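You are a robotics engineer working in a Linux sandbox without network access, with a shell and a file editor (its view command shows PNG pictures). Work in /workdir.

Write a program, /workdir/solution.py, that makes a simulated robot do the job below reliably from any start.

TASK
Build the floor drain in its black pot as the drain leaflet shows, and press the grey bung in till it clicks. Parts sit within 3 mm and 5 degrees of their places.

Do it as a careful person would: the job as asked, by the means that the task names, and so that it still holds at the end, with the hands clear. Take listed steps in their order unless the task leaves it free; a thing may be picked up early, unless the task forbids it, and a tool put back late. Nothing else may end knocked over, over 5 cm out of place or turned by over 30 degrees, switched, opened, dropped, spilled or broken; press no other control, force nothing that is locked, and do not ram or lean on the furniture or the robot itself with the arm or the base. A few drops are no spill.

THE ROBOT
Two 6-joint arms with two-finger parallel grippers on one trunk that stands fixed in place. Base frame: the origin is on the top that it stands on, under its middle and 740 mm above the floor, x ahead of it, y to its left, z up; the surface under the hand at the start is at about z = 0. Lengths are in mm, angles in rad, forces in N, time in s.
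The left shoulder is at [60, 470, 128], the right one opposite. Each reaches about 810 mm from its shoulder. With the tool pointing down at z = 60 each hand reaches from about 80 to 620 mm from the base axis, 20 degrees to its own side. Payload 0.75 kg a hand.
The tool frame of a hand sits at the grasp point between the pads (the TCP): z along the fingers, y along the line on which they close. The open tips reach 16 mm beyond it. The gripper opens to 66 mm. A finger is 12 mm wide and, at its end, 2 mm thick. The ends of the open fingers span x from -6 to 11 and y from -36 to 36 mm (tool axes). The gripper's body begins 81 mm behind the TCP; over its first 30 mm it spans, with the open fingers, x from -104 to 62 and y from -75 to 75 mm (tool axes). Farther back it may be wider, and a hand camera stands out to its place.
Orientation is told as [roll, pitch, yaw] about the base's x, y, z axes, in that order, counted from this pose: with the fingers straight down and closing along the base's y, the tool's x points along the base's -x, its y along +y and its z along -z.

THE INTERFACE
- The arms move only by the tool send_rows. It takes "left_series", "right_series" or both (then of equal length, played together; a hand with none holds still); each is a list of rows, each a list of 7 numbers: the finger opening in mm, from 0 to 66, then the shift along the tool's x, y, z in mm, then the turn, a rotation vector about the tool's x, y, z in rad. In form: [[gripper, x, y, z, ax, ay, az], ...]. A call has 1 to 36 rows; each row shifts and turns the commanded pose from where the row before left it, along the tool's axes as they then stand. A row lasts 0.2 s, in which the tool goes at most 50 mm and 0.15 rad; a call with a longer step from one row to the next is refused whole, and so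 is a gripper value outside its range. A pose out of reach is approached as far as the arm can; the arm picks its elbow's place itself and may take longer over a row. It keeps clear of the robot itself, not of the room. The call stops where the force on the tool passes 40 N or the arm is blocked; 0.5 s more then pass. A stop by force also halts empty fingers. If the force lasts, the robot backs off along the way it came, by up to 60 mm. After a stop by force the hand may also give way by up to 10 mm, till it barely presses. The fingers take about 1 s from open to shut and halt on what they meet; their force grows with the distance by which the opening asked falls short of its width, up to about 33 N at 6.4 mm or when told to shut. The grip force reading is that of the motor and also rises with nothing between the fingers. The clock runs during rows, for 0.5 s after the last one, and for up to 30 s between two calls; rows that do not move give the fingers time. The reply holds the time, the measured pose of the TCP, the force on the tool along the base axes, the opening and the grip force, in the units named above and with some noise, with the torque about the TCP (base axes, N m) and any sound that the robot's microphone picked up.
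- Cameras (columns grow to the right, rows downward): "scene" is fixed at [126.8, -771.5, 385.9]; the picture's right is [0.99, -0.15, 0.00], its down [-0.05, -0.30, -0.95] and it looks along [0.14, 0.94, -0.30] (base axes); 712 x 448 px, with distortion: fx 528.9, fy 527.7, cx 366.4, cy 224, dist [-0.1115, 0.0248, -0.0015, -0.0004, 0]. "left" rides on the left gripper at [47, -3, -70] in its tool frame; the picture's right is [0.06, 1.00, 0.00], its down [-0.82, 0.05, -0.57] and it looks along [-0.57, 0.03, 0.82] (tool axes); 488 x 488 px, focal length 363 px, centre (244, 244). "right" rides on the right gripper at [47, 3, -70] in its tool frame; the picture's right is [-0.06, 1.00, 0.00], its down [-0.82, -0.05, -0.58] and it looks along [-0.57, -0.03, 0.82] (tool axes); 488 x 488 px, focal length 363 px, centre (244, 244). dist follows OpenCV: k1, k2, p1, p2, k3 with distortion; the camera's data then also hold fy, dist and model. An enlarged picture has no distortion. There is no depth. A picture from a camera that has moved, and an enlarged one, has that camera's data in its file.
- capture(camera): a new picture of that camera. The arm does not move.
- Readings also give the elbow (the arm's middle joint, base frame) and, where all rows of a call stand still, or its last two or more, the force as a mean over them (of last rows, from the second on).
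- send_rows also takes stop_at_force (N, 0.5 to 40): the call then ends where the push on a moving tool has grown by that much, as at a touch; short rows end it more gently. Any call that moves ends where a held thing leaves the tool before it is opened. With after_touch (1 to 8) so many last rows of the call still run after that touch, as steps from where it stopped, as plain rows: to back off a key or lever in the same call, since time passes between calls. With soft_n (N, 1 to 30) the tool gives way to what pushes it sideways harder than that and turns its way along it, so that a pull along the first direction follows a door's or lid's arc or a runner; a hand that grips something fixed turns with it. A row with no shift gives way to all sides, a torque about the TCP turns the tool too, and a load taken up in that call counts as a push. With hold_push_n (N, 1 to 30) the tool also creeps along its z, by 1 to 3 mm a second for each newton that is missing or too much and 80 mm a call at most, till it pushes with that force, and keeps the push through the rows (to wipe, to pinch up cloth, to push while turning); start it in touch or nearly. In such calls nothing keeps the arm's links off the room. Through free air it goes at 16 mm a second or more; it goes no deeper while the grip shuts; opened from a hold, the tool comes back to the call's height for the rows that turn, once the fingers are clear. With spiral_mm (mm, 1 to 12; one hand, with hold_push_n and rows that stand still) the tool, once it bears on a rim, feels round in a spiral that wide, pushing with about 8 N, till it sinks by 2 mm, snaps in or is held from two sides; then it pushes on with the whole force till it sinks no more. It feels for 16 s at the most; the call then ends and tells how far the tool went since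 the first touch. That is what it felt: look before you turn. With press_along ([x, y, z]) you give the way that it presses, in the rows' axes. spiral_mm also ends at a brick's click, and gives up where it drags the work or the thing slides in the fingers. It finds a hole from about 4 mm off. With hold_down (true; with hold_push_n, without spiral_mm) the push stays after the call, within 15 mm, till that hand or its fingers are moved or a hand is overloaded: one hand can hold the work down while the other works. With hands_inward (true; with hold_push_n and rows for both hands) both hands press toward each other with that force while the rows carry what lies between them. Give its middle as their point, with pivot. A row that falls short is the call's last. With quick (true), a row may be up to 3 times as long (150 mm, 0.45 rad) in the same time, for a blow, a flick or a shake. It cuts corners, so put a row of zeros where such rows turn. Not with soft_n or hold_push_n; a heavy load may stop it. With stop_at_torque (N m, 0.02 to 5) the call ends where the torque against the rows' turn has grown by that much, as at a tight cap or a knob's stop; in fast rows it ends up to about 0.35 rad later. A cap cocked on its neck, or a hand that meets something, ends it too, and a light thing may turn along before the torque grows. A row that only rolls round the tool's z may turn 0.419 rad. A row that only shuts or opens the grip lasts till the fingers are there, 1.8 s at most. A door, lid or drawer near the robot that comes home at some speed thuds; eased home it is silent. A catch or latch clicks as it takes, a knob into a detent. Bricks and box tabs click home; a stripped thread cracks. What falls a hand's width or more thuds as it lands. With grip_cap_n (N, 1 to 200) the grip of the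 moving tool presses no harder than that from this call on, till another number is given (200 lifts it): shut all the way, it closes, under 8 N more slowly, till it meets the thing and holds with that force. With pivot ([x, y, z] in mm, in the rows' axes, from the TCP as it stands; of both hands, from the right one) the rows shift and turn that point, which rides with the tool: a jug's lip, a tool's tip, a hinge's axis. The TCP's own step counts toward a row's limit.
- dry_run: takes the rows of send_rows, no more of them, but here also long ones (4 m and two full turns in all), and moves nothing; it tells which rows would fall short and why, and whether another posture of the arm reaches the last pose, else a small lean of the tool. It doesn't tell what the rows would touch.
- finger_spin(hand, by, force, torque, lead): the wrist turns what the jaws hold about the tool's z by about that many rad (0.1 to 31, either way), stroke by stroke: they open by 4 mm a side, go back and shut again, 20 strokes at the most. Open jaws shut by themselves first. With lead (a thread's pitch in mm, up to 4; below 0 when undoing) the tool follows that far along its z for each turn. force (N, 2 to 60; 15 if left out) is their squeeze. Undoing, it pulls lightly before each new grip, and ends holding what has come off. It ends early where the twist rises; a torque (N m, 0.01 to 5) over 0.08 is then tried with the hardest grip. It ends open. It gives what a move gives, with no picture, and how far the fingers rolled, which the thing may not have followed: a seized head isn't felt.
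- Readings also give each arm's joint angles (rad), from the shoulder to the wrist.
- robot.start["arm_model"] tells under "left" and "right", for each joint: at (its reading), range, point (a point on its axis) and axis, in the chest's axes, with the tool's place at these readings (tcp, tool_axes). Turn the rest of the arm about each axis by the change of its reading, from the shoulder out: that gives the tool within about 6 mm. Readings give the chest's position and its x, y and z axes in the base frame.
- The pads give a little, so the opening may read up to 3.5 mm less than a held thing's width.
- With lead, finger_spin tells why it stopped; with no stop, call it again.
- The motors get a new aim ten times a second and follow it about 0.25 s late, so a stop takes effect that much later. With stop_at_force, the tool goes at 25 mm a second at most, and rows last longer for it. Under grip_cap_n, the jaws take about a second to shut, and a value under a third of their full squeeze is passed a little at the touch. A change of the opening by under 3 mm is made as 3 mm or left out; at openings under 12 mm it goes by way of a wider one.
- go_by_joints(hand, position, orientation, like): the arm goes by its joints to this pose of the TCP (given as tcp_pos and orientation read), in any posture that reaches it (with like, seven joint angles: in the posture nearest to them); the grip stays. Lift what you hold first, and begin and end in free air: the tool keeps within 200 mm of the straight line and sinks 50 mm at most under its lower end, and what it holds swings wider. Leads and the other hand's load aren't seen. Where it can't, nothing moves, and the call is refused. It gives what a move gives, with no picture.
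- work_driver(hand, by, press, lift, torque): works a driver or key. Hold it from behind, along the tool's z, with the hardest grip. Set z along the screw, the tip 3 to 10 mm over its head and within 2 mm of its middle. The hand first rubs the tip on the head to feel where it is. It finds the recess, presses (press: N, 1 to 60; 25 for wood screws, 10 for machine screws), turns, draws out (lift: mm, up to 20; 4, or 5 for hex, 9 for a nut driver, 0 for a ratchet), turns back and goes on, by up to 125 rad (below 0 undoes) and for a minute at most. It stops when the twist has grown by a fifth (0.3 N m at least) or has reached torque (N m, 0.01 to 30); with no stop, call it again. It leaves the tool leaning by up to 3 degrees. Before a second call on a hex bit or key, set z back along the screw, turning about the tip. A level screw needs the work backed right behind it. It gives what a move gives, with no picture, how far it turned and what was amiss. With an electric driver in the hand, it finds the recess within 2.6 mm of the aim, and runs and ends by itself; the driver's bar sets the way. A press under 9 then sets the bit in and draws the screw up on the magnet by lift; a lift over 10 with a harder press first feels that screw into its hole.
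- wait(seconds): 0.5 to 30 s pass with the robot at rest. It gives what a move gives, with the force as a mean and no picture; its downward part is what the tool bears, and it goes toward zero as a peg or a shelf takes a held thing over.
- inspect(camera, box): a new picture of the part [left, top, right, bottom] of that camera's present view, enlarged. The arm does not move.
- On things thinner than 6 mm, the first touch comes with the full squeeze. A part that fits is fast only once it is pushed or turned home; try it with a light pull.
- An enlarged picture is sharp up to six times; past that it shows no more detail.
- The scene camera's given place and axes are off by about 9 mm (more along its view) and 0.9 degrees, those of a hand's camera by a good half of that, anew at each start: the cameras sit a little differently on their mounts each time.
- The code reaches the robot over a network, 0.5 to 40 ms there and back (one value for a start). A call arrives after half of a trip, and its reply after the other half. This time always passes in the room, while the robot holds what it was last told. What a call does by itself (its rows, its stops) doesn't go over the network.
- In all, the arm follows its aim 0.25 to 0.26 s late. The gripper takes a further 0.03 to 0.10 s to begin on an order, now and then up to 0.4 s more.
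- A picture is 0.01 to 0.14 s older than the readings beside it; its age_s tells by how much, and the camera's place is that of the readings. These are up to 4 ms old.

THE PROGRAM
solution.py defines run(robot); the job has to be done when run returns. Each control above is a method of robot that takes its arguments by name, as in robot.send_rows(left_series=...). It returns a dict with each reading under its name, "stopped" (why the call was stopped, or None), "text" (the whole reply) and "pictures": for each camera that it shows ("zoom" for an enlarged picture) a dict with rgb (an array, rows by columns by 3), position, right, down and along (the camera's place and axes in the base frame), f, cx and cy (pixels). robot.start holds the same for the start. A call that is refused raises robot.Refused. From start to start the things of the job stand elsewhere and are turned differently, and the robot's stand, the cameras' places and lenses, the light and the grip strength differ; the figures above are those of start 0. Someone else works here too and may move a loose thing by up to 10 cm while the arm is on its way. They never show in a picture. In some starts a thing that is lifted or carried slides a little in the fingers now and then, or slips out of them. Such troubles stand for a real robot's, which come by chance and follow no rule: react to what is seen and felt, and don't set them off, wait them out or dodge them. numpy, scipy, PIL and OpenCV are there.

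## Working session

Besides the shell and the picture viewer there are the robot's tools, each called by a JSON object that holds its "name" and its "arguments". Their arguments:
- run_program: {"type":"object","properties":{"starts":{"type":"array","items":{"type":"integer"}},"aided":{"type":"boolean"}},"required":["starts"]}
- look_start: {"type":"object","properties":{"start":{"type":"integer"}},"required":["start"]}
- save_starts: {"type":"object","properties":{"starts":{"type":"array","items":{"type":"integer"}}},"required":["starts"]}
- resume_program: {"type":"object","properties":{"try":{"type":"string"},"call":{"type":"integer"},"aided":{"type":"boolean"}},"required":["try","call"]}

Start 0 reads:
clock: 0.0
left_tcp_pos: [341.6, 97.1, 262.5]
left_orientation: [0.013, 0.007, 0.0]
left_wrist_force: [-0.2, 0.4, -1.3]
left_torque: [-0.01, 0.0, 0.0]
left_gripper_width: 66.0
left_grasp_force: 0.1
left_joint angles: [0.925, 0.447, 0.0, 0.822, 0.0, 1.887, 0.923]
left_elbow: [170.0, 324.0, 373.1]
right_tcp_pos: [322.3, -146.5, 238.1]
right_orientation: [-0.011, 0.009, 0.0]
right_wrist_force: [0.5, 0.1, -0.1]
right_torque: [0.0, 0.0, -0.01]
right_gripper_width: 66.0
right_grasp_force: 0.0
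right_joint angles: [0.888, 0.209, 0.0, 1.265, 0.0, 1.681, 0.888]
right_elbow: [136.0, -376.1, 409.0]
chest position: [-0.1, -0.0, 128.1]
chest axes: [[1.0, 0.0, 0.0], [0.0, 1.0, 0.0], [0.0, 0.0, 1.0]]
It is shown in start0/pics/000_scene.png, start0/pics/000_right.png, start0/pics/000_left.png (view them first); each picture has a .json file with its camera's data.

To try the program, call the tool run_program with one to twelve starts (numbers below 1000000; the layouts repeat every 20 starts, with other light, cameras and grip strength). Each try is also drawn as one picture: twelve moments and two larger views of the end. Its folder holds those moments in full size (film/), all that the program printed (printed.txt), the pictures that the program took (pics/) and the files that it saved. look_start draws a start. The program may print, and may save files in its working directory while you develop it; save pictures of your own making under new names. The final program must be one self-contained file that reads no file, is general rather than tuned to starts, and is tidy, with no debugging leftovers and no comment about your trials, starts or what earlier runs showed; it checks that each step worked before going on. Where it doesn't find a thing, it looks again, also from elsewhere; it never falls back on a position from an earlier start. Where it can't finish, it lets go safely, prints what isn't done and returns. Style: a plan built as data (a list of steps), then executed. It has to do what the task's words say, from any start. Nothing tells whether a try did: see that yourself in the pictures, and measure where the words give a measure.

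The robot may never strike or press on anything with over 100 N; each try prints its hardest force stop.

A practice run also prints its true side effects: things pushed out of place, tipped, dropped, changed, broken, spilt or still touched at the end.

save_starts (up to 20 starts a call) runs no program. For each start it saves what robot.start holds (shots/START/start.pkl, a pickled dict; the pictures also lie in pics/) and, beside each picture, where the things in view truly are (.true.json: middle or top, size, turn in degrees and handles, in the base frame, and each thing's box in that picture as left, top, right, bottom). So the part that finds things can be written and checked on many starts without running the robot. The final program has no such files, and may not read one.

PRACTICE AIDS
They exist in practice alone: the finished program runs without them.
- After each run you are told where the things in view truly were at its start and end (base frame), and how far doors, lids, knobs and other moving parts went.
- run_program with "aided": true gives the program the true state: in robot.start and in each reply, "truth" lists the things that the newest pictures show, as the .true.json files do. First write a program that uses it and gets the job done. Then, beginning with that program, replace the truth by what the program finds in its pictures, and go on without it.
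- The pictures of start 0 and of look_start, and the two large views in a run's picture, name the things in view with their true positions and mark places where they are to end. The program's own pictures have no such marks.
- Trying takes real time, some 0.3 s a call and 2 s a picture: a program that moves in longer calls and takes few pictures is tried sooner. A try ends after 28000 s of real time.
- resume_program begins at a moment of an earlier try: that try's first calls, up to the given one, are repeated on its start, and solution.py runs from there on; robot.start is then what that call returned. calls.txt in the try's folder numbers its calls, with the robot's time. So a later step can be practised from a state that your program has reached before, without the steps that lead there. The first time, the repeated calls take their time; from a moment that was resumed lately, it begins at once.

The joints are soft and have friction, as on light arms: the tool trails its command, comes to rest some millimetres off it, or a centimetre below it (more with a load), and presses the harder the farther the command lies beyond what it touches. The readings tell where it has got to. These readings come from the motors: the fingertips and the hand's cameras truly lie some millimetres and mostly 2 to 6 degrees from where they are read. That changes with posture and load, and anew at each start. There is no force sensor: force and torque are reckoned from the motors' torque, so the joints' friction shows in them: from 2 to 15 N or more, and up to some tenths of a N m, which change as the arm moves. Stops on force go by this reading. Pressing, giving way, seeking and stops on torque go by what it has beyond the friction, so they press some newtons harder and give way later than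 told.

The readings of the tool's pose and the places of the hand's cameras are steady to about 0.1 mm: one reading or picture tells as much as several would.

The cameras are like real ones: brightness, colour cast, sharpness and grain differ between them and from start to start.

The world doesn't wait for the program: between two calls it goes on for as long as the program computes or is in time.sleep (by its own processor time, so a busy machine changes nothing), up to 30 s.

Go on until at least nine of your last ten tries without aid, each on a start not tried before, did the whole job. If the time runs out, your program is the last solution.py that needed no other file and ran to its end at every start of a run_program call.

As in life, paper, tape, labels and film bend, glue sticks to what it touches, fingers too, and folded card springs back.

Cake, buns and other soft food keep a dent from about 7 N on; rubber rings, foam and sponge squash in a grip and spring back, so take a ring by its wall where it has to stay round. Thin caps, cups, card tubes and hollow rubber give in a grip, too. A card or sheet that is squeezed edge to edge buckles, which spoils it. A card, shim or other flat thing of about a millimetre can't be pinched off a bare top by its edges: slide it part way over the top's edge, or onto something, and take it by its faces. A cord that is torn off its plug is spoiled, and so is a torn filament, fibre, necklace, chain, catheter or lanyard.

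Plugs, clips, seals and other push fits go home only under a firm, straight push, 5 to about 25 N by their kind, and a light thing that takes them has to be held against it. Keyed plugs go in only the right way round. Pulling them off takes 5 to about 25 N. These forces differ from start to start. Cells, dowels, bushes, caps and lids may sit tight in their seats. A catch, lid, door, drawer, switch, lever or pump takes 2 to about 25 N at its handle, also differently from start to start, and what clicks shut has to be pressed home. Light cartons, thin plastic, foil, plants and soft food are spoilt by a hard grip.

```bash
cd /workdir; ls -laR . | head -50; for f in start0/pics/*.json; do echo $f; cat $f; echo; done; nproc; free -g; python3 -V
```

```text
.:
total 16
drwxr-xr-x  4 agent agent 4096 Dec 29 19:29 .
drwxr-xr-x 22 root  root  4096 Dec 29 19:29 ..
drwxr-xr-x  2 agent agent 4096 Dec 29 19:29 pics
drwxr-xr-x  3 agent agent 4096 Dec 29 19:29 start0

./pics:
total 8
drwxr-xr-x 2 agent agent 4096 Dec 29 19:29 .
drwxr-xr-x 4 agent agent 4096 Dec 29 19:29 ..

./start0:
total 12
drwxr-xr-x 3 agent agent 4096 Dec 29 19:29 .
drwxr-xr-x 4 agent agent 4096 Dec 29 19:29 ..
drwxr-xr-x 2 agent agent 4096 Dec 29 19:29 pics

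./start0/pics:
total 1216
drwxr-xr-x 2 agent agent   4096 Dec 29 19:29 .
drwxr-xr-x 3 agent agent   4096 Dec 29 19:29 ..
-rw-r--r-- 1 agent agent    190 Jan  1  1970 000_left.json
-rw-r--r-- 1 agent agent 350755 Jan  1  1970 000_left.png
-rw-r--r-- 1 agent agent    197 Jan  1  1970 000_right.json
-rw-r--r-- 1 agent agent 367767 Jan  1  1970 000_right.png
-rw-r--r-- 1 agent agent    275 Jan  1  1970 000_scene.json
-rw-r--r-- 1 agent agent 502136 Jan  1  1970 000_scene.png
start0/pics/000_left.json
{"position": [294.4, 94.2, 332.6], "right": [-0.06, 0.9981, 0.0131], "down": [0.8219, 0.042, 0.568], "along": [0.5665, 0.0448, -0.8229], "f": 362.8, "cx": 244.0, "cy": 244.0, "age_s": 0.113}
start0/pics/000_right.json
{"position": [275.7, -143.2, 308.7], "right": [0.0598, 0.9981, -0.0098], "down": [0.8223, -0.0436, 0.5674], "along": [0.5658, -0.042, -0.8234], "f": 362.8, "cx": 244.0, "cy": 244.0, "age_s": 0.093}
start0/pics/000_scene.json
{"position": [126.8, -771.5, 385.9], "right": [0.9885, -0.1515, 0.0], "down": [-0.0462, -0.3014, -0.9524], "along": [0.1443, 0.9414, -0.305], "f": 528.9, "cx": 366.4, "cy": 224.0, "fy": 527.7, "dist": [-0.1115, 0.0248, -0.0015, -0.0004, 0], "model": "radial", "age_s": 0.097}
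2
               total        used        free      shared  buff/cache   available
Mem:               3           0           3           0           0           3
Swap:              0           0           0
Python 3.13.15
```

View /workdir/start0/pics/000_scene.png

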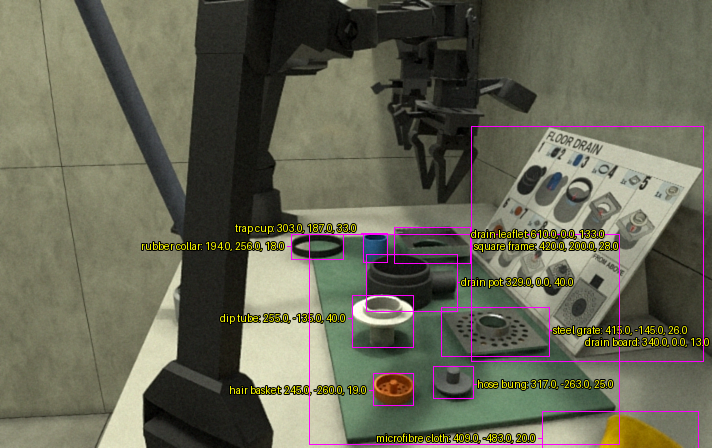

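View /workdir/start0/pics/000_right.png

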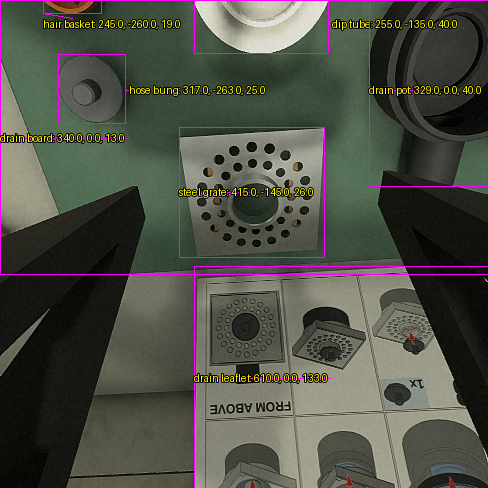

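View /workdir/start0/pics/000_left.png

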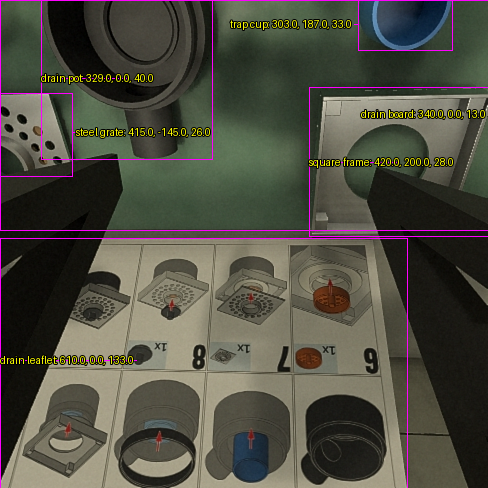

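{"name": "save_starts", "arguments": {"starts": [0,1,2,3,4,5,6,7,8,9,10,11,12,13,14,15,16,17,18,19]}}

```text
shots/0: start.pkl, pics/000_scene.true.json, pics/000_right.true.json, pics/000_left.true.json
shots/1: start.pkl, pics/000_scene.true.json, pics/000_right.true.json, pics/000_left.true.json
shots/2: start.pkl, pics/000_scene.true.json, pics/000_right.true.json, pics/000_left.true.json
shots/3: start.pkl, pics/000_scene.true.json, pics/000_right.true.json, pics/000_left.true.json
shots/4: start.pkl, pics/000_scene.true.json, pics/000_right.true.json, pics/000_left.true.json
shots/5: start.pkl, pics/000_scene.true.json, pics/000_right.true.json, pics/000_left.true.json
shots/6: start.pkl, pics/000_scene.true.json, pics/000_right.true.json, pics/000_left.true.json
shots/7: start.pkl, pics/000_scene.true.json, pics/000_right.true.json, pics/000_left.true.json
shots/8: start.pkl, pics/000_scene.true.json, pics/000_right.true.json, pics/000_left.true.json
shots/9: start.pkl, pics/000_scene.true.json, pics/000_right.true.json, pics/000_left.true.json
shots/10: start.pkl, pics/000_scene.true.json, pics/000_right.true.json, pics/000_left.true.json
shots/11: start.pkl, pics/000_scene.true.json, pics/000_right.true.json, pics/000_left.true.json
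shots/12: start.pkl, pics/000_scene.true.json, pics/000_right.true.json, pics/000_left.true.json
shots/13: start.pkl, pics/000_scene.true.json, pics/000_right.true.json, pics/000_left.true.json
shots/14: start.pkl, pics/000_scene.true.json, pics/000_right.true.json, pics/000_left.true.json
shots/15: start.pkl, pics/000_scene.true.json, pics/000_right.true.json, pics/000_left.true.json
shots/16: start.pkl, pics/000_scene.true.json, pics/000_right.true.json, pics/000_left.true.json
shots/17: start.pkl, pics/000_scene.true.json, pics/000_right.true.json, pics/000_left.true.json
shots/18: start.pkl, pics/000_scene.true.json, pics/000_right.true.json, pics/000_left.true.json
shots/19: start.pkl, pics/000_scene.true.json, pics/000_right.true.json, pics/000_left.true.json
```

{"name": "look_start", "arguments": {"start": 1}}

```text
clock: 0.0
left_tcp_pos: [298.5, 191.5, 273.9]
left_orientation: [0.009, 0.007, 0.0]
left_wrist_force: [-0.9, -0.4, 0.0]
left_torque: [0.04, -0.02, 0.02]
left_gripper_width: 66.1
left_grasp_force: 0.1
left_joint angles: [0.862, 0.045, 0.0, 1.363, 0.0, 1.745, 0.862]
left_elbow: [107.1, 414.9, 425.1]
right_tcp_pos: [343.7, -84.5, 237.1]
right_orientation: [-0.01, 0.005, 0.0]
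right_wrist_force: [0.1, -0.1, -0.8]
right_torque: [-0.02, -0.02, 0.02]
right_gripper_width: 66.1
right_grasp_force: 0.1
right_joint angles: [0.935, 0.469, 0.0, 0.871, 0.0, 1.813, 0.935]
right_elbow: [172.2, -318.0, 369.1]
chest position: [0.2, -0.1, 128.0]
chest axes: [[1.0, 0.0004, 0.0], [-0.0004, 1.0, 0.0], [0.0, 0.0, 1.0]]
pictures: runs/002_start1/pics/000_scene.png, runs/002_start1/pics/000_right.png, runs/002_start1/pics/000_left.png
```

```bash
cd /workdir; cat shots/0/pics/000_scene.true.json; echo; python3 -c "
import pickle
s=pickle.load(open('shots/0/start.pkl','rb'))
for k,v in s.items():
    if k=='pictures':
        for c,p in v.items(): print(c,{a:(b.shape if hasattr(b,'shape') and a=='rgb' else b) for a,b in p.items()})
    else: print(k,repr(v))
"; pip list 2>/dev/null
```

```text
{"time_s": 0.0, "things": [{"name": "trap cup", "centre": [303.0, 187.0, 33.0], "size": [48.0, 48.0, 45.0], "yaw": -16.0, "tilt": 0, "foot_top_z": [10.0, 55.0], "box": [363, 233, 387, 262]}, {"name": "rubber collar", "centre": [194.0, 256.0, 18.0], "size": [107.0, 107.0, 16.0], "yaw": 12.0, "tilt": 0, "foot_top_z": [10.0, 26.0], "box": [291, 234, 343, 259]}, {"name": "square frame", "centre": [420.0, 200.0, 28.0], "size": [124.0, 124.0, 36.0], "yaw": -90.0, "tilt": 0, "foot_top_z": [10.0, 46.0], "box": [394, 227, 470, 263]}, {"name": "dip tube", "centre": [255.0, -135.0, 40.0], "size": [84.0, 84.0, 59.0], "yaw": -90.0, "tilt": 0, "foot_top_z": [10.0, 69.0], "box": [352, 295, 413, 347]}, {"name": "hair basket", "centre": [245.0, -260.0, 19.0], "size": [47.0, 47.0, 18.0], "yaw": -90.0, "tilt": 0, "foot_top_z": [10.0, 28.0], "box": [373, 373, 413, 405]}, {"name": "steel grate", "centre": [415.0, -145.0, 26.0], "size": [117.0, 117.0, 16.0], "yaw": -90.0, "tilt": 0, "foot_top_z":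 [18.0, 34.0], "box": [441, 307, 549, 356]}, {"name": "hose bung", "centre": [317.0, -263.0, 25.0], "size": [48.0, 48.0, 30.0], "yaw": 27.0, "tilt": 0, "foot_top_z": [10.0, 40.0], "box": [433, 366, 473, 398]}, {"name": "drain pot", "centre": [329.0, 0.0, 40.0], "size": [108.0, 146.0, 60.0], "yaw": -90.0, "tilt": 0, "foot_top_z": [10.0, 70.0], "box": [366, 254, 457, 311]}, {"name": "drain board", "centre": [340.0, 0.0, 13.0], "size": [660.0, 320.0, 26.0], "yaw": -90.0, "tilt": 0, "foot_top_z": [0.0, 26.0], "box": [309, 234, 619, 444]}, {"name": "drain leaflet", "centre": [610.0, 0.0, 133.0], "size": [420.0, 193.0, 265.0], "yaw": -90.0, "tilt": 0, "foot_top_z": [0.0, 265.0], "box": [471, 126, 703, 361]}, {"name": "microfibre cloth", "centre": [409.0, -483.0, 20.0], "corners": [[322.0, -452.0, 11.0], [406.0, -581.0, 31.0], [506.0, -443.0, 31.0], [468.0, -360.0, 17.0]], "top_z": 56.0, "own_corners": [[382.0, -383.0, 3.0], [389.0, -523.0, 2.0], [377.0, -576.0, 27.0], [500.0, -371.0, 2.0]], "lies_open": 0.31, "box": [542, 411, 698, 465]}]}
stopped None
text 'clock: 0.0\nleft_tcp_pos: [341.6, 97.1, 262.5]\nleft_orientation: [0.013, 0.007, 0.0]\nleft_wrist_force: [-0.2, 0.4, -1.3]\nleft_torque: [-0.01, 0.0, 0.0]\nleft_gripper_width: 66.0\nleft_grasp_force: 0.1\nleft_joint angles: [0.925, 0.447, 0.0, 0.822, 0.0, 1.887, 0.923]\nleft_elbow: [170.0, 324.0, 373.1]\nright_tcp_pos: [322.3, -146.5, 238.1]\nright_orientation: [-0.011, 0.009, 0.0]\nright_wrist_force: [0.5, 0.1, -0.1]\nright_torque: [0.0, 0.0, -0.01]\nright_gripper_width: 66.0\nright_grasp_force: 0.0\nright_joint angles: [0.888, 0.209, 0.0, 1.265, 0.0, 1.681, 0.888]\nright_elbow: [136.0, -376.1, 409.0]\nchest position: [-0.1, -0.0, 128.1]\nchest axes: [[1.0, 0.0, 0.0], [0.0, 1.0, 0.0], [0.0, 0.0, 1.0]]'
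clock 0.0
left_tcp_pos [341.6, 97.1, 262.5]
left_orientation [0.013, 0.007, 0.0]
left_wrist_force [-0.2, 0.4, -1.3]
left_torque [-0.01, 0.0, 0.0]
left_gripper_width 66.0
left_grasp_force 0.1
left_joint angles [0.925, 0.447, 0.0, 0.822, 0.0, 1.887, 0.923]
left_elbow [170.0, 324.0, 373.1]
right_tcp_pos [322.3, -146.5, 238.1]
right_orientation [-0.011, 0.009, 0.0]
right_wrist_force [0.5, 0.1, -0.1]
right_torque [0.0, 0.0, -0.01]
right_gripper_width 66.0
right_grasp_force 0.0
right_joint angles [0.888, 0.209, 0.0, 1.265, 0.0, 1.681, 0.888]
right_elbow [136.0, -376.1, 409.0]
chest position [-0.1, -0.0, 128.1]
chest axes [[1.0, 0.0, 0.0], [0.0, 1.0, 0.0], [0.0, 0.0, 1.0]]
scene {'position': array([ 126.8, -771.5,  385.9]), 'right': array([ 0.9885, -0.1515,  0.    ]), 'down': array([-0.0462, -0.3014, -0.9524]), 'along': array([ 0.1443,  0.9414, -0.305 ]), 'f': 528.9, 'cx': 366.4, 'cy': 224.0, 'fy': 527.7, 'dist': array([-0.1115,  0.0248, -0.0015, -0.0004,  0.    ]), 'model': 'radial', 'age_s': 0.097, 'rgb': (448, 712, 3)}
right {'position': array([ 275.7, -143.2,  308.7]), 'right': array([ 0.0598,  0.9981, -0.0098]), 'down': array([ 0.8223, -0.0436,  0.5674]), 'along': array([ 0.5658, -0.042 , -0.8234]), 'f': 362.8, 'cx': 244.0, 'cy': 244.0, 'age_s': 0.093, 'rgb': (488, 488, 3)}
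left {'position': array([294.4,  94.2, 332.6]), 'right': array([-0.06  ,  0.9981,  0.0131]), 'down': array([0.8219, 0.042 , 0.568 ]), 'along': array([ 0.5665,  0.0448, -0.8229]), 'f': 362.8, 'cx': 244.0, 'cy': 244.0, 'age_s': 0.113, 'rgb': (488, 488, 3)}
arm_model {'left': {'at': [0.92468, 0.44663, 0.0, 0.82222, -0.00035, 1.88722, 0.92328], 'range': [[-3.05433, 3.05433], [-1.81514, 1.22173], [0.0, 0.0], [0.03491, 3.10669], [-3.05433, 3.05433], [-1.8326, 2.19911], [-3.05433, 3.05433]], 'point': [[60.0, 470.0, -48.0], [60.0, 470.0, 0.0], [60.0, 470.0, 0.0], [170.3, 323.7, 244.9], [285.3, 171.2, 304.4], [342.8, 95.0, 334.1], [341.9, 96.2, 229.4]], 'axis': [[0.0, 0.0, -1.0], [0.7984, 0.6021, 0.0], [0.0, 0.0, 0.0], [0.7984, 0.6021, 0.0], [-0.5748, 0.7623, -0.2975], [0.7984, 0.6022, 0.0004], [0.0083, -0.0117, 0.9999]], 'slides': [False, False, False, False, False, False, False], 'tcp': [341.2, 97.3, 134.4], 'tool_axes': [[-1.0, 0.0004, 0.0075], [0.0005, 0.9999, 0.0117], [-0.0075, 0.0117, -0.9999]]}, 'right': {'at': [0.88925, 0.21014, 0.0, 1.26519, 0.00052, 1.68023, 0.8889], 'range': [[-3.05433, 3.05433], [-1.81514, 1.22173], [0.0, 0.0], [0.03491, 3.10669], [-3.05433, 3.05433], [-1.8326, 2.19911], [-3.05433, 3.05433]], 'point': [[60.0, -470.0, -48.0], [60.0, -470.0, 0.0], [60.0, -470.0, 0.0], [136.1, -376.2, 281.0], [261.5, -221.6, 300.1], [324.3, -144.3, 309.6], [323.3, -145.4, 204.9]], 'axis': [[0.0, 0.0, 1.0], [-0.7766, 0.63, 0.0], [0.0, 0.0, 0.0], [-0.7766, 0.63, 0.0], [0.6272, 0.773, 0.0954], [-0.7766, 0.63, 0.0004], [-0.0091, -0.0105, -0.9999]], 'slides': [False, False, False, False, False, False, False], 'tcp': [322.5, -146.4, 109.9], 'tool_axes': [[-1.0, 0.0004, 0.0083], [0.0004, 0.9999, -0.0105], [-0.0083, -0.0105, -0.9999]]}}
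```

View /workdir/runs/002_start1/pics/000_scene.png

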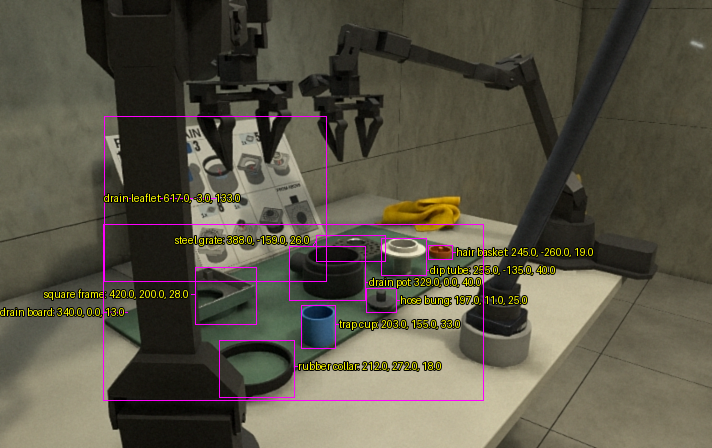

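```bash
cd /workdir; cat > tab.py <<'E'
import json,pickle,numpy as np
from collections import defaultdict
T=defaultdict(dict)
for s in range(20):
    for c in ['scene','left','right']:
        d=json.load(open(f'shots/{s}/pics/000_{c}.true.json'))
        for t in d['things']:
            T[t['name']][s]=t
for n,v in T.items():
    print(n)
    for s,t in sorted(v.items()):
        print('  ',s,t.get('centre'),t.get('size'),t.get('yaw'),t.get('tilt'),t.get('foot_top_z'), {k:v for k,v in t.items() if k not in('name','centre','size','yaw','tilt','foot_top_z','box','corners','own_corners')})
for s in range(20):
    st=pickle.load(open(f'shots/{s}/start.pkl','rb'))
    p=st['pictures']['scene']
    print(s,p['position'],p['along'],p['f'],p['rgb'].shape,st['left_tcp_pos'],st['right_tcp_pos'],st['chest position'],st['pictures']['left']['f'],st['pictures']['left']['rgb'].shape)
E
python3 tab.py
```

```text
trap cup
   0 [303.0, 187.0, 33.0] [48.0, 48.0, 45.0] -16.0 0 [10.0, 55.0] {}
   1 [203.0, 155.0, 33.0] [48.0, 48.0, 45.0] 146.0 0 [10.0, 55.0] {}
   2 [203.0, 30.0, 33.0] [48.0, 48.0, 45.0] 120.0 0 [10.0, 55.0] {}
   3 [99.0, 118.0, 33.0] [48.0, 48.0, 45.0] 16.0 0 [10.0, 55.0] {}
   4 [193.0, 151.0, 33.0] [48.0, 48.0, 45.0] 26.0 0 [10.0, 55.0] {}
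   5 [137.0, 118.0, 33.0] [48.0, 48.0, 45.0] -177.0 0 [10.0, 55.0] {}
   6 [223.0, 229.0, 33.0] [48.0, 48.0, 45.0] -124.0 0 [10.0, 55.0] {}
   7 [155.0, 116.0, 33.0] [48.0, 48.0, 45.0] -46.0 0 [10.0, 55.0] {}
   8 [84.0, 138.0, 33.0] [48.0, 48.0, 45.0] 13.0 0 [10.0, 55.0] {}
   9 [201.0, 207.0, 33.0] [48.0, 48.0, 45.0] -64.0 0 [10.0, 55.0] {}
   10 [118.0, 78.0, 29.0] [48.0, 48.0, 45.0] -32.0 23 [-4.0, 63.0] {}
   11 [164.0, -36.0, 28.0] [48.0, 48.0, 45.0] -171.0 18 [-2.0, 58.0] {}
   12 [156.0, 114.0, 33.0] [48.0, 48.0, 45.0] 85.0 0 [10.0, 55.0] {}
   13 [124.0, 171.0, 33.0] [48.0, 48.0, 45.0] 109.0 0 [10.0, 55.0] {}
   14 [205.0, -44.0, 33.0] [48.0, 48.0, 45.0] 100.0 0 [10.0, 55.0] {}
   15 [198.0, 82.0, 33.0] [48.0, 48.0, 45.0] 95.0 0 [10.0, 55.0] {}
   16 [201.0, -22.0, 33.0] [48.0, 48.0, 45.0] 19.0 0 [10.0, 55.0] {}
   17 [160.0, 106.0, 33.0] [48.0, 48.0, 45.0] 62.0 0 [10.0, 55.0] {}
   18 [117.0, 193.0, 29.0] [48.0, 48.0, 45.0] 97.0 22 [-2.0, 60.0] {}
   19 [209.0, 17.0, 33.0] [48.0, 48.0, 45.0] -151.0 0 [10.0, 55.0] {}
rubber collar
   0 [194.0, 256.0, 18.0] [107.0, 107.0, 16.0] 12.0 0 [10.0, 26.0] {}
   1 [212.0, 272.0, 18.0] [107.0, 107.0, 16.0] -100.0 0 [10.0, 26.0] {}
   2 [198.0, 167.0, 18.0] [107.0, 107.0, 16.0] -34.0 0 [10.0, 26.0] {}
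   3 [90.0, 258.0, 18.0] [107.0, 107.0, 16.0] -70.0 0 [10.0, 26.0] {}
   4 [222.0, 314.0, 18.0] [107.0, 107.0, 16.0] -95.0 0 [10.0, 26.0] {}
   5 [159.0, 257.0, 18.0] [107.0, 107.0, 16.0] -158.0 0 [10.0, 26.0] {}
   6 [232.0, 355.0, 18.0] [107.0, 107.0, 16.0] 9.0 0 [10.0, 26.0] {}
   7 [108.0, 286.0, 15.0] [107.0, 107.0, 16.0] -95.0 8 [-1.0, 30.0] {}
   8 [78.0, 266.0, 17.0] [107.0, 107.0, 16.0] -17.0 11 [-2.0, 37.0] {}
   9 [169.0, 321.0, 18.0] [107.0, 107.0, 16.0] 73.0 0 [10.0, 26.0] {}
   10 [227.0, 394.0, 16.0] [107.0, 107.0, 16.0] -78.0 9 [-1.0, 33.0] {}
   11 [209.0, 192.0, 18.0] [107.0, 107.0, 16.0] 160.0 0 [10.0, 26.0] {}
   12 [164.0, 250.0, 18.0] [107.0, 107.0, 16.0] 66.0 0 [10.0, 26.0] {}
   13 [166.0, 315.0, 18.0] [107.0, 107.0, 16.0] 115.0 0 [10.0, 26.0] {}
   14 [265.0, 306.0, 18.0] [107.0, 107.0, 16.0] 159.0 0 [10.0, 26.0] {}
   15 [167.0, 260.0, 16.0] [107.0, 107.0, 16.0] -115.0 9 [-3.0, 35.0] {}
   16 [269.0, 309.0, 18.0] [107.0, 107.0, 16.0] 126.0 0 [10.0, 26.0] {}
   17 [150.0, 288.0, 18.0] [107.0, 107.0, 16.0] -79.0 0 [10.0, 26.0] {}
   18 [210.0, 295.0, 18.0] [107.0, 107.0, 16.0] -90.0 0 [10.0, 26.0] {}
square frame
   0 [420.0, 200.0, 28.0] [124.0, 124.0, 36.0] -90.0 0 [10.0, 46.0] {}
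   1 [420.0, 200.0, 28.0] [124.0, 124.0, 36.0] -90.0 0 [10.0, 46.0] {}
   2 [384.0, 140.0, 28.0] [124.0, 124.0, 36.0] -61.0 0 [10.0, 46.0] {}
   3 [320.0, 200.0, 28.0] [124.0, 124.0, 36.0] -90.0 0 [10.0, 46.0] {}
   4 [420.0, 250.0, 28.0] [124.0, 124.0, 36.0] -90.0 0 [10.0, 46.0] {}
   5 [370.0, 250.0, 28.0] [124.0, 124.0, 36.0] -90.0 0 [10.0, 46.0] {}
   6 [370.0, 250.0, 28.0] [124.0, 124.0, 36.0] -90.0 0 [10.0, 46.0] {}
   7 [321.0, 212.0, 28.0] [124.0, 124.0, 36.0] 88.0 0 [10.0, 46.0] {}
   8 [258.0, 143.0, 28.0] [124.0, 124.0, 36.0] -6.0 0 [10.0, 46.0] {}
   9 [320.0, 200.0, 28.0] [124.0, 124.0, 36.0] -90.0 0 [10.0, 46.0] {}
   10 [288.0, 215.0, 28.0] [124.0, 124.0, 36.0] 116.0 0 [10.0, 46.0] {}
   11 [420.0, 200.0, 28.0] [124.0, 124.0, 36.0] -90.0 0 [10.0, 46.0] {}
   12 [358.0, 209.0, 28.0] [124.0, 124.0, 36.0] -85.0 0 [10.0, 46.0] {}
   13 [320.0, 200.0, 28.0] [124.0, 124.0, 36.0] -90.0 0 [10.0, 46.0] {}
   14 [420.0, 200.0, 28.0] [124.0, 124.0, 36.0] -90.0 0 [10.0, 46.0] {}
   15 [420.0, 200.0, 28.0] [124.0, 124.0, 36.0] -90.0 0 [10.0, 46.0] {}
   16 [420.0, 200.0, 28.0] [124.0, 124.0, 36.0] -90.0 0 [10.0, 46.0] {}
   17 [330.0, 230.0, 28.0] [124.0, 124.0, 36.0] -71.0 0 [10.0, 46.0] {}
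   18 [370.0, 250.0, 28.0] [124.0, 124.0, 36.0] -90.0 0 [10.0, 46.0] {}
   19 [420.0, 200.0, 28.0] [124.0, 124.0, 36.0] -90.0 0 [10.0, 46.0] {}
dip tube
   0 [255.0, -135.0, 40.0] [84.0, 84.0, 59.0] -90.0 0 [10.0, 69.0] {}
   1 [255.0, -135.0, 40.0] [84.0, 84.0, 59.0] -90.0 0 [10.0, 69.0] {}
   2 [255.0, -185.0, 40.0] [84.0, 84.0, 59.0] -90.0 0 [10.0, 69.0] {}
   3 [155.0, -135.0, 40.0] [84.0, 84.0, 59.0] -90.0 0 [10.0, 69.0] {}
   4 [255.0, -85.0, 40.0] [84.0, 84.0, 59.0] -90.0 0 [10.0, 69.0] {}
   5 [205.0, -85.0, 40.0] [84.0, 84.0, 59.0] -90.0 0 [10.0, 69.0] {}
   6 [205.0, -85.0, 40.0] [84.0, 84.0, 59.0] -90.0 0 [10.0, 69.0] {}
   7 [205.0, -85.0, 40.0] [84.0, 84.0, 59.0] -90.0 0 [10.0, 69.0] {}
   8 [155.0, -135.0, 40.0] [84.0, 84.0, 59.0] -90.0 0 [10.0, 69.0] {}
   9 [155.0, -135.0, 40.0] [84.0, 84.0, 59.0] -90.0 0 [10.0, 69.0] {}
   10 [205.0, -85.0, 40.0] [84.0, 84.0, 59.0] -90.0 0 [10.0, 69.0] {}
   11 [255.0, -135.0, 40.0] [84.0, 84.0, 59.0] -90.0 0 [10.0, 69.0] {}
   12 [205.0, -85.0, 40.0] [84.0, 84.0, 59.0] -90.0 0 [10.0, 69.0] {}
   13 [155.0, -135.0, 40.0] [84.0, 84.0, 59.0] -90.0 0 [10.0, 69.0] {}
   14 [255.0, -135.0, 40.0] [84.0, 84.0, 59.0] -90.0 0 [10.0, 69.0] {}
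   15 [255.0, -135.0, 40.0] [84.0, 84.0, 59.0] -90.0 0 [10.0, 69.0] {}
   16 [255.0, -135.0, 40.0] [84.0, 84.0, 59.0] -90.0 0 [10.0, 69.0] {}
   17 [205.0, -85.0, 40.0] [84.0, 84.0, 59.0] -90.0 0 [10.0, 69.0] {}
   18 [205.0, -85.0, 40.0] [84.0, 84.0, 59.0] -90.0 0 [10.0, 69.0] {}
   19 [255.0, -135.0, 40.0] [84.0, 84.0, 59.0] -90.0 0 [10.0, 69.0] {}
hair basket
   0 [245.0, -260.0, 19.0] [47.0, 47.0, 18.0] -90.0 0 [10.0, 28.0] {}
   1 [245.0, -260.0, 19.0] [47.0, 47.0, 18.0] -90.0 0 [10.0, 28.0] {}
   2 [245.0, -310.0, 19.0] [47.0, 47.0, 18.0] -90.0 0 [10.0, 28.0] {}
   3 [145.0, -260.0, 19.0] [47.0, 47.0, 18.0] -90.0 0 [10.0, 28.0] {}
   4 [245.0, -210.0, 19.0] [47.0, 47.0, 18.0] -90.0 0 [10.0, 28.0] {}
   5 [195.0, -210.0, 19.0] [47.0, 47.0, 18.0] -90.0 0 [10.0, 28.0] {}
   6 [195.0, -210.0, 19.0] [47.0, 47.0, 18.0] -90.0 0 [10.0, 28.0] {}
   7 [195.0, -210.0, 19.0] [47.0, 47.0, 18.0] -90.0 0 [10.0, 28.0] {}
   8 [145.0, -260.0, 19.0] [47.0, 47.0, 18.0] -90.0 0 [10.0, 28.0] {}
   9 [145.0, -260.0, 19.0] [47.0, 47.0, 18.0] -90.0 0 [10.0, 28.0] {}
   10 [195.0, -210.0, 19.0] [47.0, 47.0, 18.0] -90.0 0 [10.0, 28.0] {}
   11 [245.0, -260.0, 19.0] [47.0, 47.0, 18.0] -90.0 0 [10.0, 28.0] {}
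   12 [195.0, -210.0, 19.0] [47.0, 47.0, 18.0] -90.0 0 [10.0, 28.0] {}
   13 [145.0, -260.0, 19.0] [47.0, 47.0, 18.0] -90.0 0 [10.0, 28.0] {}
   14 [245.0, -260.0, 19.0] [47.0, 47.0, 18.0] -90.0 0 [10.0, 28.0] {}
   15 [245.0, -260.0, 19.0] [47.0, 47.0, 18.0] -90.0 0 [10.0, 28.0] {}
   16 [245.0, -260.0, 19.0] [47.0, 47.0, 18.0] -90.0 0 [10.0, 28.0] {}
   17 [195.0, -210.0, 19.0] [47.0, 47.0, 18.0] -90.0 0 [10.0, 28.0] {}
   18 [195.0, -210.0, 19.0] [47.0, 47.0, 18.0] -90.0 0 [10.0, 28.0] {}
   19 [245.0, -260.0, 19.0] [47.0, 47.0, 18.0] -90.0 0 [10.0, 28.0] {}
steel grate
   0 [415.0, -145.0, 26.0] [117.0, 117.0, 16.0] -90.0 0 [18.0, 34.0] {}
   1 [388.0, -159.0, 26.0] [117.0, 117.0, 16.0] -99.0 0 [18.0, 34.0] {}
   2 [415.0, -195.0, 26.0] [117.0, 117.0, 16.0] -90.0 0 [18.0, 34.0] {}
   3 [280.0, -161.0, 26.0] [117.0, 117.0, 16.0] -3.0 0 [18.0, 34.0] {}
   4 [415.0, -95.0, 26.0] [117.0, 117.0, 16.0] -90.0 0 [18.0, 34.0] {}
   5 [365.0, -95.0, 26.0] [117.0, 117.0, 16.0] -90.0 0 [18.0, 34.0] {}
   6 [365.0, -95.0, 26.0] [117.0, 117.0, 16.0] -90.0 0 [18.0, 34.0] {}
   7 [365.0, -95.0, 26.0] [117.0, 117.0, 16.0] -90.0 0 [18.0, 34.0] {}
   8 [315.0, -145.0, 26.0] [117.0, 117.0, 16.0] -90.0 0 [18.0, 34.0] {}
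   9 [315.0, -145.0, 26.0] [117.0, 117.0, 16.0] -90.0 0 [18.0, 34.0] {}
   10 [365.0, -95.0, 26.0] [117.0, 117.0, 16.0] -90.0 0 [18.0, 34.0] {}
   11 [415.0, -145.0, 26.0] [117.0, 117.0, 16.0] -90.0 0 [18.0, 34.0] {}
   12 [356.0, -133.0, 26.0] [117.0, 117.0, 16.0] -23.0 0 [18.0, 34.0] {}
   13 [315.0, -145.0, 26.0] [117.0, 117.0, 16.0] -90.0 0 [18.0, 34.0] {}
   14 [415.0, -145.0, 26.0] [117.0, 117.0, 16.0] -90.0 0 [18.0, 34.0] {}
   15 [415.0, -145.0, 26.0] [117.0, 117.0, 16.0] -90.0 0 [18.0, 34.0] {}
   16 [415.0, -145.0, 26.0] [117.0, 117.0, 16.0] -90.0 0 [18.0, 34.0] {}
   17 [365.0, -95.0, 26.0] [117.0, 117.0, 16.0] -90.0 0 [18.0, 34.0] {}
   18 [365.0, -95.0, 26.0] [117.0, 117.0, 16.0] -90.0 0 [18.0, 34.0] {}
   19 [369.0, -189.0, 24.0] [117.0, 117.0, 16.0] 91.0 6 [10.0, 39.0] {}
hose bung
   0 [317.0, -263.0, 25.0] [48.0, 48.0, 30.0] 27.0 0 [10.0, 40.0] {}
   1 [197.0, 11.0, 25.0] [48.0, 48.0, 30.0] -61.0 0 [10.0, 40.0] {}
   2 [483.0, -327.0, 25.0] [48.0, 48.0, 30.0] -145.0 0 [10.0, 40.0] {}
   3 [304.0, -280.0, 25.0] [48.0, 48.0, 30.0] 104.0 0 [10.0, 40.0] {}
   4 [334.0, -235.0, 25.0] [48.0, 48.0, 30.0] 87.0 0 [10.0, 40.0] {}
   5 [368.0, -227.0, 25.0] [48.0, 48.0, 30.0] 46.0 0 [10.0, 40.0] {}
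   6 [309.0, -238.0, 25.0] [48.0, 48.0, 30.0] 175.0 0 [10.0, 40.0] {}
   7 [367.0, -231.0, 25.0] [48.0, 48.0, 30.0] 77.0 0 [10.0, 40.0] {}
   8 [288.0, -254.0, 25.0] [48.0, 48.0, 30.0] -84.0 0 [10.0, 40.0] {}
   9 [364.0, -289.0, 25.0] [48.0, 48.0, 30.0] 40.0 0 [10.0, 40.0] {}
   10 [411.0, -224.0, 25.0] [48.0, 48.0, 30.0] 25.0 0 [10.0, 40.0] {}
   11 [439.0, -271.0, 25.0] [48.0, 48.0, 30.0] 121.0 0 [10.0, 40.0] {}
   12 [235.0, -300.0, 15.0] [48.0, 48.0, 30.0] -16.0 0 [0.0, 30.0] {}
   13 [232.0, -277.0, 25.0] [48.0, 48.0, 30.0] -132.0 0 [10.0, 40.0] {}
   14 [393.0, -299.0, 25.0] [48.0, 48.0, 30.0] -147.0 0 [10.0, 40.0] {}
   15 [425.0, -262.0, 25.0] [48.0, 48.0, 30.0] -136.0 0 [10.0, 40.0] {}
   16 [424.0, -267.0, 25.0] [48.0, 48.0, 30.0] 38.0 0 [10.0, 40.0] {}
   17 [271.0, -198.0, 25.0] [48.0, 48.0, 30.0] 82.0 0 [10.0, 40.0] {}
   18 [312.0, -248.0, 25.0] [48.0, 48.0, 30.0] 43.0 0 [10.0, 40.0] {}
   19 [230.0, -327.0, 25.0] [48.0, 48.0, 30.0] -66.0 0 [10.0, 40.0] {}
drain pot
   0 [329.0, 0.0, 40.0] [108.0, 146.0, 60.0] -90.0 0 [10.0, 70.0] {}
   1 [329.0, 0.0, 40.0] [108.0, 146.0, 60.0] -90.0 0 [10.0, 70.0] {}
   2 [329.0, -50.0, 40.0] [108.0, 146.0, 60.0] -90.0 0 [10.0, 70.0] {}
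   3 [229.0, 0.0, 40.0] [108.0, 146.0, 60.0] -90.0 0 [10.0, 70.0] {}
   4 [329.0, 50.0, 40.0] [108.0, 146.0, 60.0] -90.0 0 [10.0, 70.0] {}
   5 [279.0, 50.0, 40.0] [108.0, 146.0, 60.0] -90.0 0 [10.0, 70.0] {}
   6 [279.0, 50.0, 40.0] [108.0, 146.0, 60.0] -90.0 0 [10.0, 70.0] {}
   7 [279.0, 50.0, 40.0] [108.0, 146.0, 60.0] -90.0 0 [10.0, 70.0] {}
   8 [229.0, 0.0, 40.0] [108.0, 146.0, 60.0] -90.0 0 [10.0, 70.0] {}
   9 [229.0, 0.0, 40.0] [108.0, 146.0, 60.0] -90.0 0 [10.0, 70.0] {}
   10 [279.0, 50.0, 40.0] [108.0, 146.0, 60.0] -90.0 0 [10.0, 70.0] {}
   11 [329.0, 0.0, 40.0] [108.0, 146.0, 60.0] -90.0 0 [10.0, 70.0] {}
   12 [279.0, 50.0, 40.0] [108.0, 146.0, 60.0] -90.0 0 [10.0, 70.0] {}
   13 [229.0, 0.0, 40.0] [108.0, 146.0, 60.0] -90.0 0 [10.0, 70.0] {}
   14 [329.0, 0.0, 40.0] [108.0, 146.0, 60.0] -90.0 0 [10.0, 70.0] {}
   15 [329.0, 0.0, 40.0] [108.0, 146.0, 60.0] -90.0 0 [10.0, 70.0] {}
   16 [329.0, 0.0, 40.0] [108.0, 146.0, 60.0] -90.0 0 [10.0, 70.0] {}
   17 [279.0, 50.0, 40.0] [108.0, 146.0, 60.0] -90.0 0 [10.0, 70.0] {}
   18 [279.0, 50.0, 40.0] [108.0, 146.0, 60.0] -90.0 0 [10.0, 70.0] {}
   19 [329.0, 0.0, 40.0] [108.0, 146.0, 60.0] -90.0 0 [10.0, 70.0] {}
drain board
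   0 [340.0, 0.0, 13.0] [660.0, 320.0, 26.0] -90.0 0 [0.0, 26.0] {}
   1 [340.0, 0.0, 13.0] [660.0, 320.0, 26.0] -90.0 0 [0.0, 26.0] {}
   2 [340.0, -50.0, 13.0] [660.0, 320.0, 26.0] -90.0 0 [0.0, 26.0] {}
   3 [240.0, 0.0, 13.0] [660.0, 320.0, 26.0] -90.0 0 [0.0, 26.0] {}
   4 [340.0, 50.0, 13.0] [660.0, 320.0, 26.0] -90.0 0 [0.0, 26.0] {}
   5 [290.0, 50.0, 13.0] [660.0, 320.0, 26.0] -90.0 0 [0.0, 26.0] {}
   6 [290.0, 50.0, 13.0] [660.0, 320.0, 26.0] -90.0 0 [0.0, 26.0] {}
   7 [290.0, 50.0, 13.0] [660.0, 320.0, 26.0] -90.0 0 [0.0, 26.0] {}
   8 [240.0, 0.0, 13.0] [660.0, 320.0, 26.0] -90.0 0 [0.0, 26.0] {}
   9 [240.0, 0.0, 13.0] [660.0, 320.0, 26.0] -90.0 0 [0.0, 26.0] {}
   10 [290.0, 50.0, 13.0] [660.0, 320.0, 26.0] -90.0 0 [0.0, 26.0] {}
   11 [340.0, 0.0, 13.0] [660.0, 320.0, 26.0] -90.0 0 [0.0, 26.0] {}
   12 [290.0, 50.0, 13.0] [660.0, 320.0, 26.0] -90.0 0 [0.0, 26.0] {}
   13 [240.0, 0.0, 13.0] [660.0, 320.0, 26.0] -90.0 0 [0.0, 26.0] {}
   14 [340.0, 0.0, 13.0] [660.0, 320.0, 26.0] -90.0 0 [0.0, 26.0] {}
   15 [340.0, 0.0, 13.0] [660.0, 320.0, 26.0] -90.0 0 [0.0, 26.0] {}
   16 [340.0, 0.0, 13.0] [660.0, 320.0, 26.0] -90.0 0 [0.0, 26.0] {}
   17 [290.0, 50.0, 13.0] [660.0, 320.0, 26.0] -90.0 0 [0.0, 26.0] {}
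   18 [290.0, 50.0, 13.0] [660.0, 320.0, 26.0] -90.0 0 [0.0, 26.0] {}
   19 [340.0, 0.0, 13.0] [660.0, 320.0, 26.0] -90.0 0 [0.0, 26.0] {}
drain leaflet
   0 [610.0, 0.0, 133.0] [420.0, 193.0, 265.0] -90.0 0 [0.0, 265.0] {}
   1 [617.0, -3.0, 133.0] [420.0, 193.0, 265.0] -90.0 0 [0.0, 265.0] {}
   2 [619.0, 18.0, 133.0] [420.0, 193.0, 265.0] -90.0 0 [0.0, 265.0] {}
   3 [510.0, 0.0, 133.0] [420.0, 193.0, 265.0] -90.0 0 [0.0, 265.0] {}
   4 [618.0, -13.0, 133.0] [420.0, 193.0, 265.0] -91.0 0 [0.0, 265.0] {}
   5 [565.0, 44.0, 133.0] [420.0, 193.0, 265.0] -89.0 0 [0.0, 265.0] {}
   6 [560.0, 50.0, 133.0] [420.0, 193.0, 265.0] -90.0 0 [0.0, 265.0] {}
   7 [560.0, 50.0, 133.0] [420.0, 193.0, 265.0] -90.0 0 [0.0, 265.0] {}
   8 [510.0, 0.0, 133.0] [420.0, 193.0, 265.0] -90.0 0 [0.0, 265.0] {}
   9 [510.0, 0.0, 133.0] [420.0, 193.0, 265.0] -90.0 0 [0.0, 265.0] {}
   10 [566.0, 53.0, 133.0] [420.0, 193.0, 265.0] -90.0 0 [0.0, 265.0] {}
   11 [610.0, 0.0, 133.0] [420.0, 193.0, 265.0] -90.0 0 [0.0, 265.0] {}
   12 [560.0, 50.0, 133.0] [420.0, 193.0, 265.0] -90.0 0 [0.0, 265.0] {}
   13 [510.0, -18.0, 133.0] [420.0, 193.0, 265.0] -90.0 0 [0.0, 265.0] {}
   14 [610.0, 0.0, 133.0] [420.0, 193.0, 265.0] -90.0 0 [0.0, 265.0] {}
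   15 [613.0, 11.0, 133.0] [420.0, 193.0, 265.0] -89.0 0 [0.0, 265.0] {}
   16 [614.0, -5.0, 133.0] [420.0, 193.0, 265.0] -91.0 0 [0.0, 265.0] {}
   17 [560.0, 50.0, 133.0] [420.0, 193.0, 265.0] -90.0 0 [0.0, 265.0] {}
   18 [564.0, 28.0, 133.0] [420.0, 193.0, 265.0] -89.0 0 [0.0, 265.0] {}
   19 [610.0, 0.0, 133.0] [420.0, 193.0, 265.0] -90.0 0 [0.0, 265.0] {}
microfibre cloth
   0 [409.0, -483.0, 20.0] None None None None {'top_z': 56.0, 'lies_open': 0.31}
   2 [409.0, -533.0, 20.0] None None None None {'top_z': 56.0, 'lies_open': 0.31}
   3 [309.0, -483.0, 20.0] None None None None {'top_z': 56.0, 'lies_open': 0.31}
   4 [409.0, -433.0, 20.0] None None None None {'top_z': 56.0, 'lies_open': 0.31}
   5 [359.0, -433.0, 20.0] None None None None {'top_z': 56.0, 'lies_open': 0.31}
   6 [359.0, -433.0, 20.0] None None None None {'top_z': 56.0, 'lies_open': 0.31}
   7 [359.0, -433.0, 20.0] None None None None {'top_z': 56.0, 'lies_open': 0.31}
   8 [309.0, -483.0, 20.0] None None None None {'top_z': 56.0, 'lies_open': 0.31}
   9 [309.0, -483.0, 20.0] None None None None {'top_z': 56.0, 'lies_open': 0.31}
   10 [359.0, -433.0, 20.0] None None None None {'top_z': 56.0, 'lies_open': 0.31}
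   11 [409.0, -483.0, 20.0] None None None None {'top_z': 56.0, 'lies_open': 0.31}
   12 [359.0, -433.0, 20.0] None None None None {'top_z': 56.0, 'lies_open': 0.31}
   13 [309.0, -483.0, 20.0] None None None None {'top_z': 56.0, 'lies_open': 0.31}
   14 [409.0, -483.0, 20.0] None None None None {'top_z': 56.0, 'lies_open': 0.31}
   15 [409.0, -483.0, 20.0] None None None None {'top_z': 56.0, 'lies_open': 0.31}
   16 [409.0, -483.0, 20.0] None None None None {'top_z': 56.0, 'lies_open': 0.31}
   17 [359.0, -433.0, 20.0] None None None None {'top_z': 56.0, 'lies_open': 0.31}
   18 [359.0, -433.0, 20.0] None None None None {'top_z': 56.0, 'lies_open': 0.31}
   19 [409.0, -483.0, 20.0] None None None None {'top_z': 56.0, 'lies_open': 0.31}
0 [ 126.8 -771.5  385.9] [ 0.1443  0.9414 -0.305 ] 528.9 (448, 712, 3) [341.6, 97.1, 262.5] [322.3, -146.5, 238.1] [-0.1, -0.0, 128.1] 362.8 (488, 488, 3)
1 [-256.7  641.6  404.6] [ 0.5802 -0.7498 -0.318 ] 537.6 (448, 712, 3) [298.5, 191.5, 273.9] [343.7, -84.5, 237.1] [0.2, -0.1, 128.0] 362.8 (488, 488, 3)
2 [-325.4  529.6  532.2] [ 0.6038 -0.6538 -0.456 ] 531.4 (448, 712, 3) [350.0, 57.3, 236.8] [321.9, -266.8, 263.2] [0.1, 0.0, 128.0] 362.8 (488, 488, 3)
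3 [-406.6 -574.1  502.6] [ 0.6387  0.6562 -0.4018] 559.4 (448, 712, 3) [349.9, 55.5, 236.3] [307.2, -176.6, 283.8] [-0.0, -0.2, 128.0] 362.8 (488, 488, 3)
4 [-341.   613.   422.4] [ 0.6312 -0.6868 -0.3605] 559.4 (448, 712, 3) [274.3, 95.5, 276.4] [311.5, -168.1, 268.0] [0.0, -0.1, 127.9] 362.8 (488, 488, 3)
5 [-261.6 -670.3  335.5] [ 0.5109  0.8339 -0.2087] 559.4 (448, 712, 3) [339.7, 101.9, 237.3] [328.5, -132.2, 238.3] [-0.0, 0.0, 127.9] 362.8 (488, 488, 3)
6 [-212.3 -594.9  477.2] [ 0.5402  0.7399 -0.4009] 543.3 (448, 712, 3) [309.3, 173.6, 288.6] [338.9, -103.0, 237.3] [0.1, 0.1, 128.2] 362.8 (488, 488, 3)
7 [-349.9  612.8  509.1] [ 0.579  -0.6823 -0.4464] 519.5 (448, 712, 3) [280.6, 74.5, 280.5] [329.8, -128.5, 237.4] [-0.0, 0.1, 127.9] 362.8 (488, 488, 3)
8 [-400.7 -566.1  528.1] [ 0.6377  0.6385 -0.4308] 559.4 (448, 712, 3) [289.0, 29.1, 236.7] [378.9, -301.7, 238.8] [-0.1, -0.1, 127.7] 362.8 (488, 488, 3)
9 [-289.6 -708.9  448.9] [ 0.5602  0.7552 -0.3405] 559.4 (448, 712, 3) [341.0, 97.9, 237.4] [316.0, -160.6, 238.9] [0.1, -0.1, 128.1] 362.8 (488, 488, 3)
10 [-237.8 -647.7  524.8] [ 0.4549  0.7821 -0.4258] 559.4 (448, 712, 3) [282.0, 69.6, 279.2] [304.8, -180.9, 290.2] [0.0, 0.1, 128.1] 362.8 (488, 488, 3)
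11 [  58.3  224.3 1000.7] [ 0.2203 -0.3208 -0.9212] 494.0 (448, 712, 3) [289.6, 23.5, 257.9] [299.1, -190.5, 261.2] [0.0, 0.1, 127.9] 362.8 (488, 488, 3)
12 [-338.6 -621.2  317.5] [ 0.6259  0.7587 -0.1807] 559.4 (448, 712, 3) [341.4, 96.5, 237.4] [313.6, -164.3, 237.9] [0.1, 0.2, 128.0] 362.8 (488, 488, 3)
13 [-322.9 -651.4  322.1] [ 0.5601  0.8025 -0.2053] 559.4 (448, 712, 3) [348.1, 68.9, 235.6] [300.9, -187.4, 303.6] [0.0, -0.1, 127.9] 362.8 (488, 488, 3)
14 [  74.2  -36.  1051.9] [ 0.1814  0.0042 -0.9834] 490.4 (448, 712, 3) [346.0, 77.0, 237.2] [420.1, -344.6, 238.6] [0.1, -0.1, 128.1] 362.8 (488, 488, 3)
15 [-270.7 -610.   494.1] [ 0.6373  0.6627 -0.3933] 559.4 (448, 712, 3) [344.8, 83.0, 237.7] [352.1, -226.8, 239.1] [-0.2, -0.1, 128.0] 362.8 (488, 488, 3)
16 [-364.  -548.7  451.2] [ 0.738   0.5877 -0.3316] 559.4 (448, 712, 3) [349.5, 57.8, 236.6] [354.8, -221.3, 238.9] [-0.0, 0.0, 128.0] 362.8 (488, 488, 3)
17 [-357.   594.5  447.1] [ 0.6236 -0.6869 -0.3731] 531.2 (448, 712, 3) [316.2, 160.2, 238.3] [324.1, -142.3, 238.7] [-0.0, -0.1, 127.9] 362.8 (488, 488, 3)
18 [-369.7  582.6  512.4] [ 0.6232 -0.658  -0.4226] 559.4 (448, 712, 3) [325.7, 140.7, 237.6] [316.2, -160.0, 238.0] [0.2, -0.0, 128.1] 362.8 (488, 488, 3)
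19 [  40.9 -768.1  533.9] [ 0.231   0.8436 -0.4848] 499.9 (448, 712, 3) [351.7, 43.9, 236.1] [346.6, -235.1, 238.5] [-0.2, -0.1, 128.0] 362.8 (488, 488, 3)
```

```bash
cd /workdir; mkdir -p v; python3 -c "
import pickle,numpy as np
from PIL import Image
ims=[pickle.load(open(f'shots/{s}/start.pkl','rb'))['pictures']['scene']['rgb'] for s in range(20)]
for k in range(2):
    W=Image.new('RGB',(712*3,448*4))
    for i,im in enumerate(ims[k*10:k*10+10]):
        W.paste(Image.fromarray(im),((i%3)*712,(i//3)*448))
    W.save(f'v/scenes{k}.png')
"
```

```text
(no output)
```

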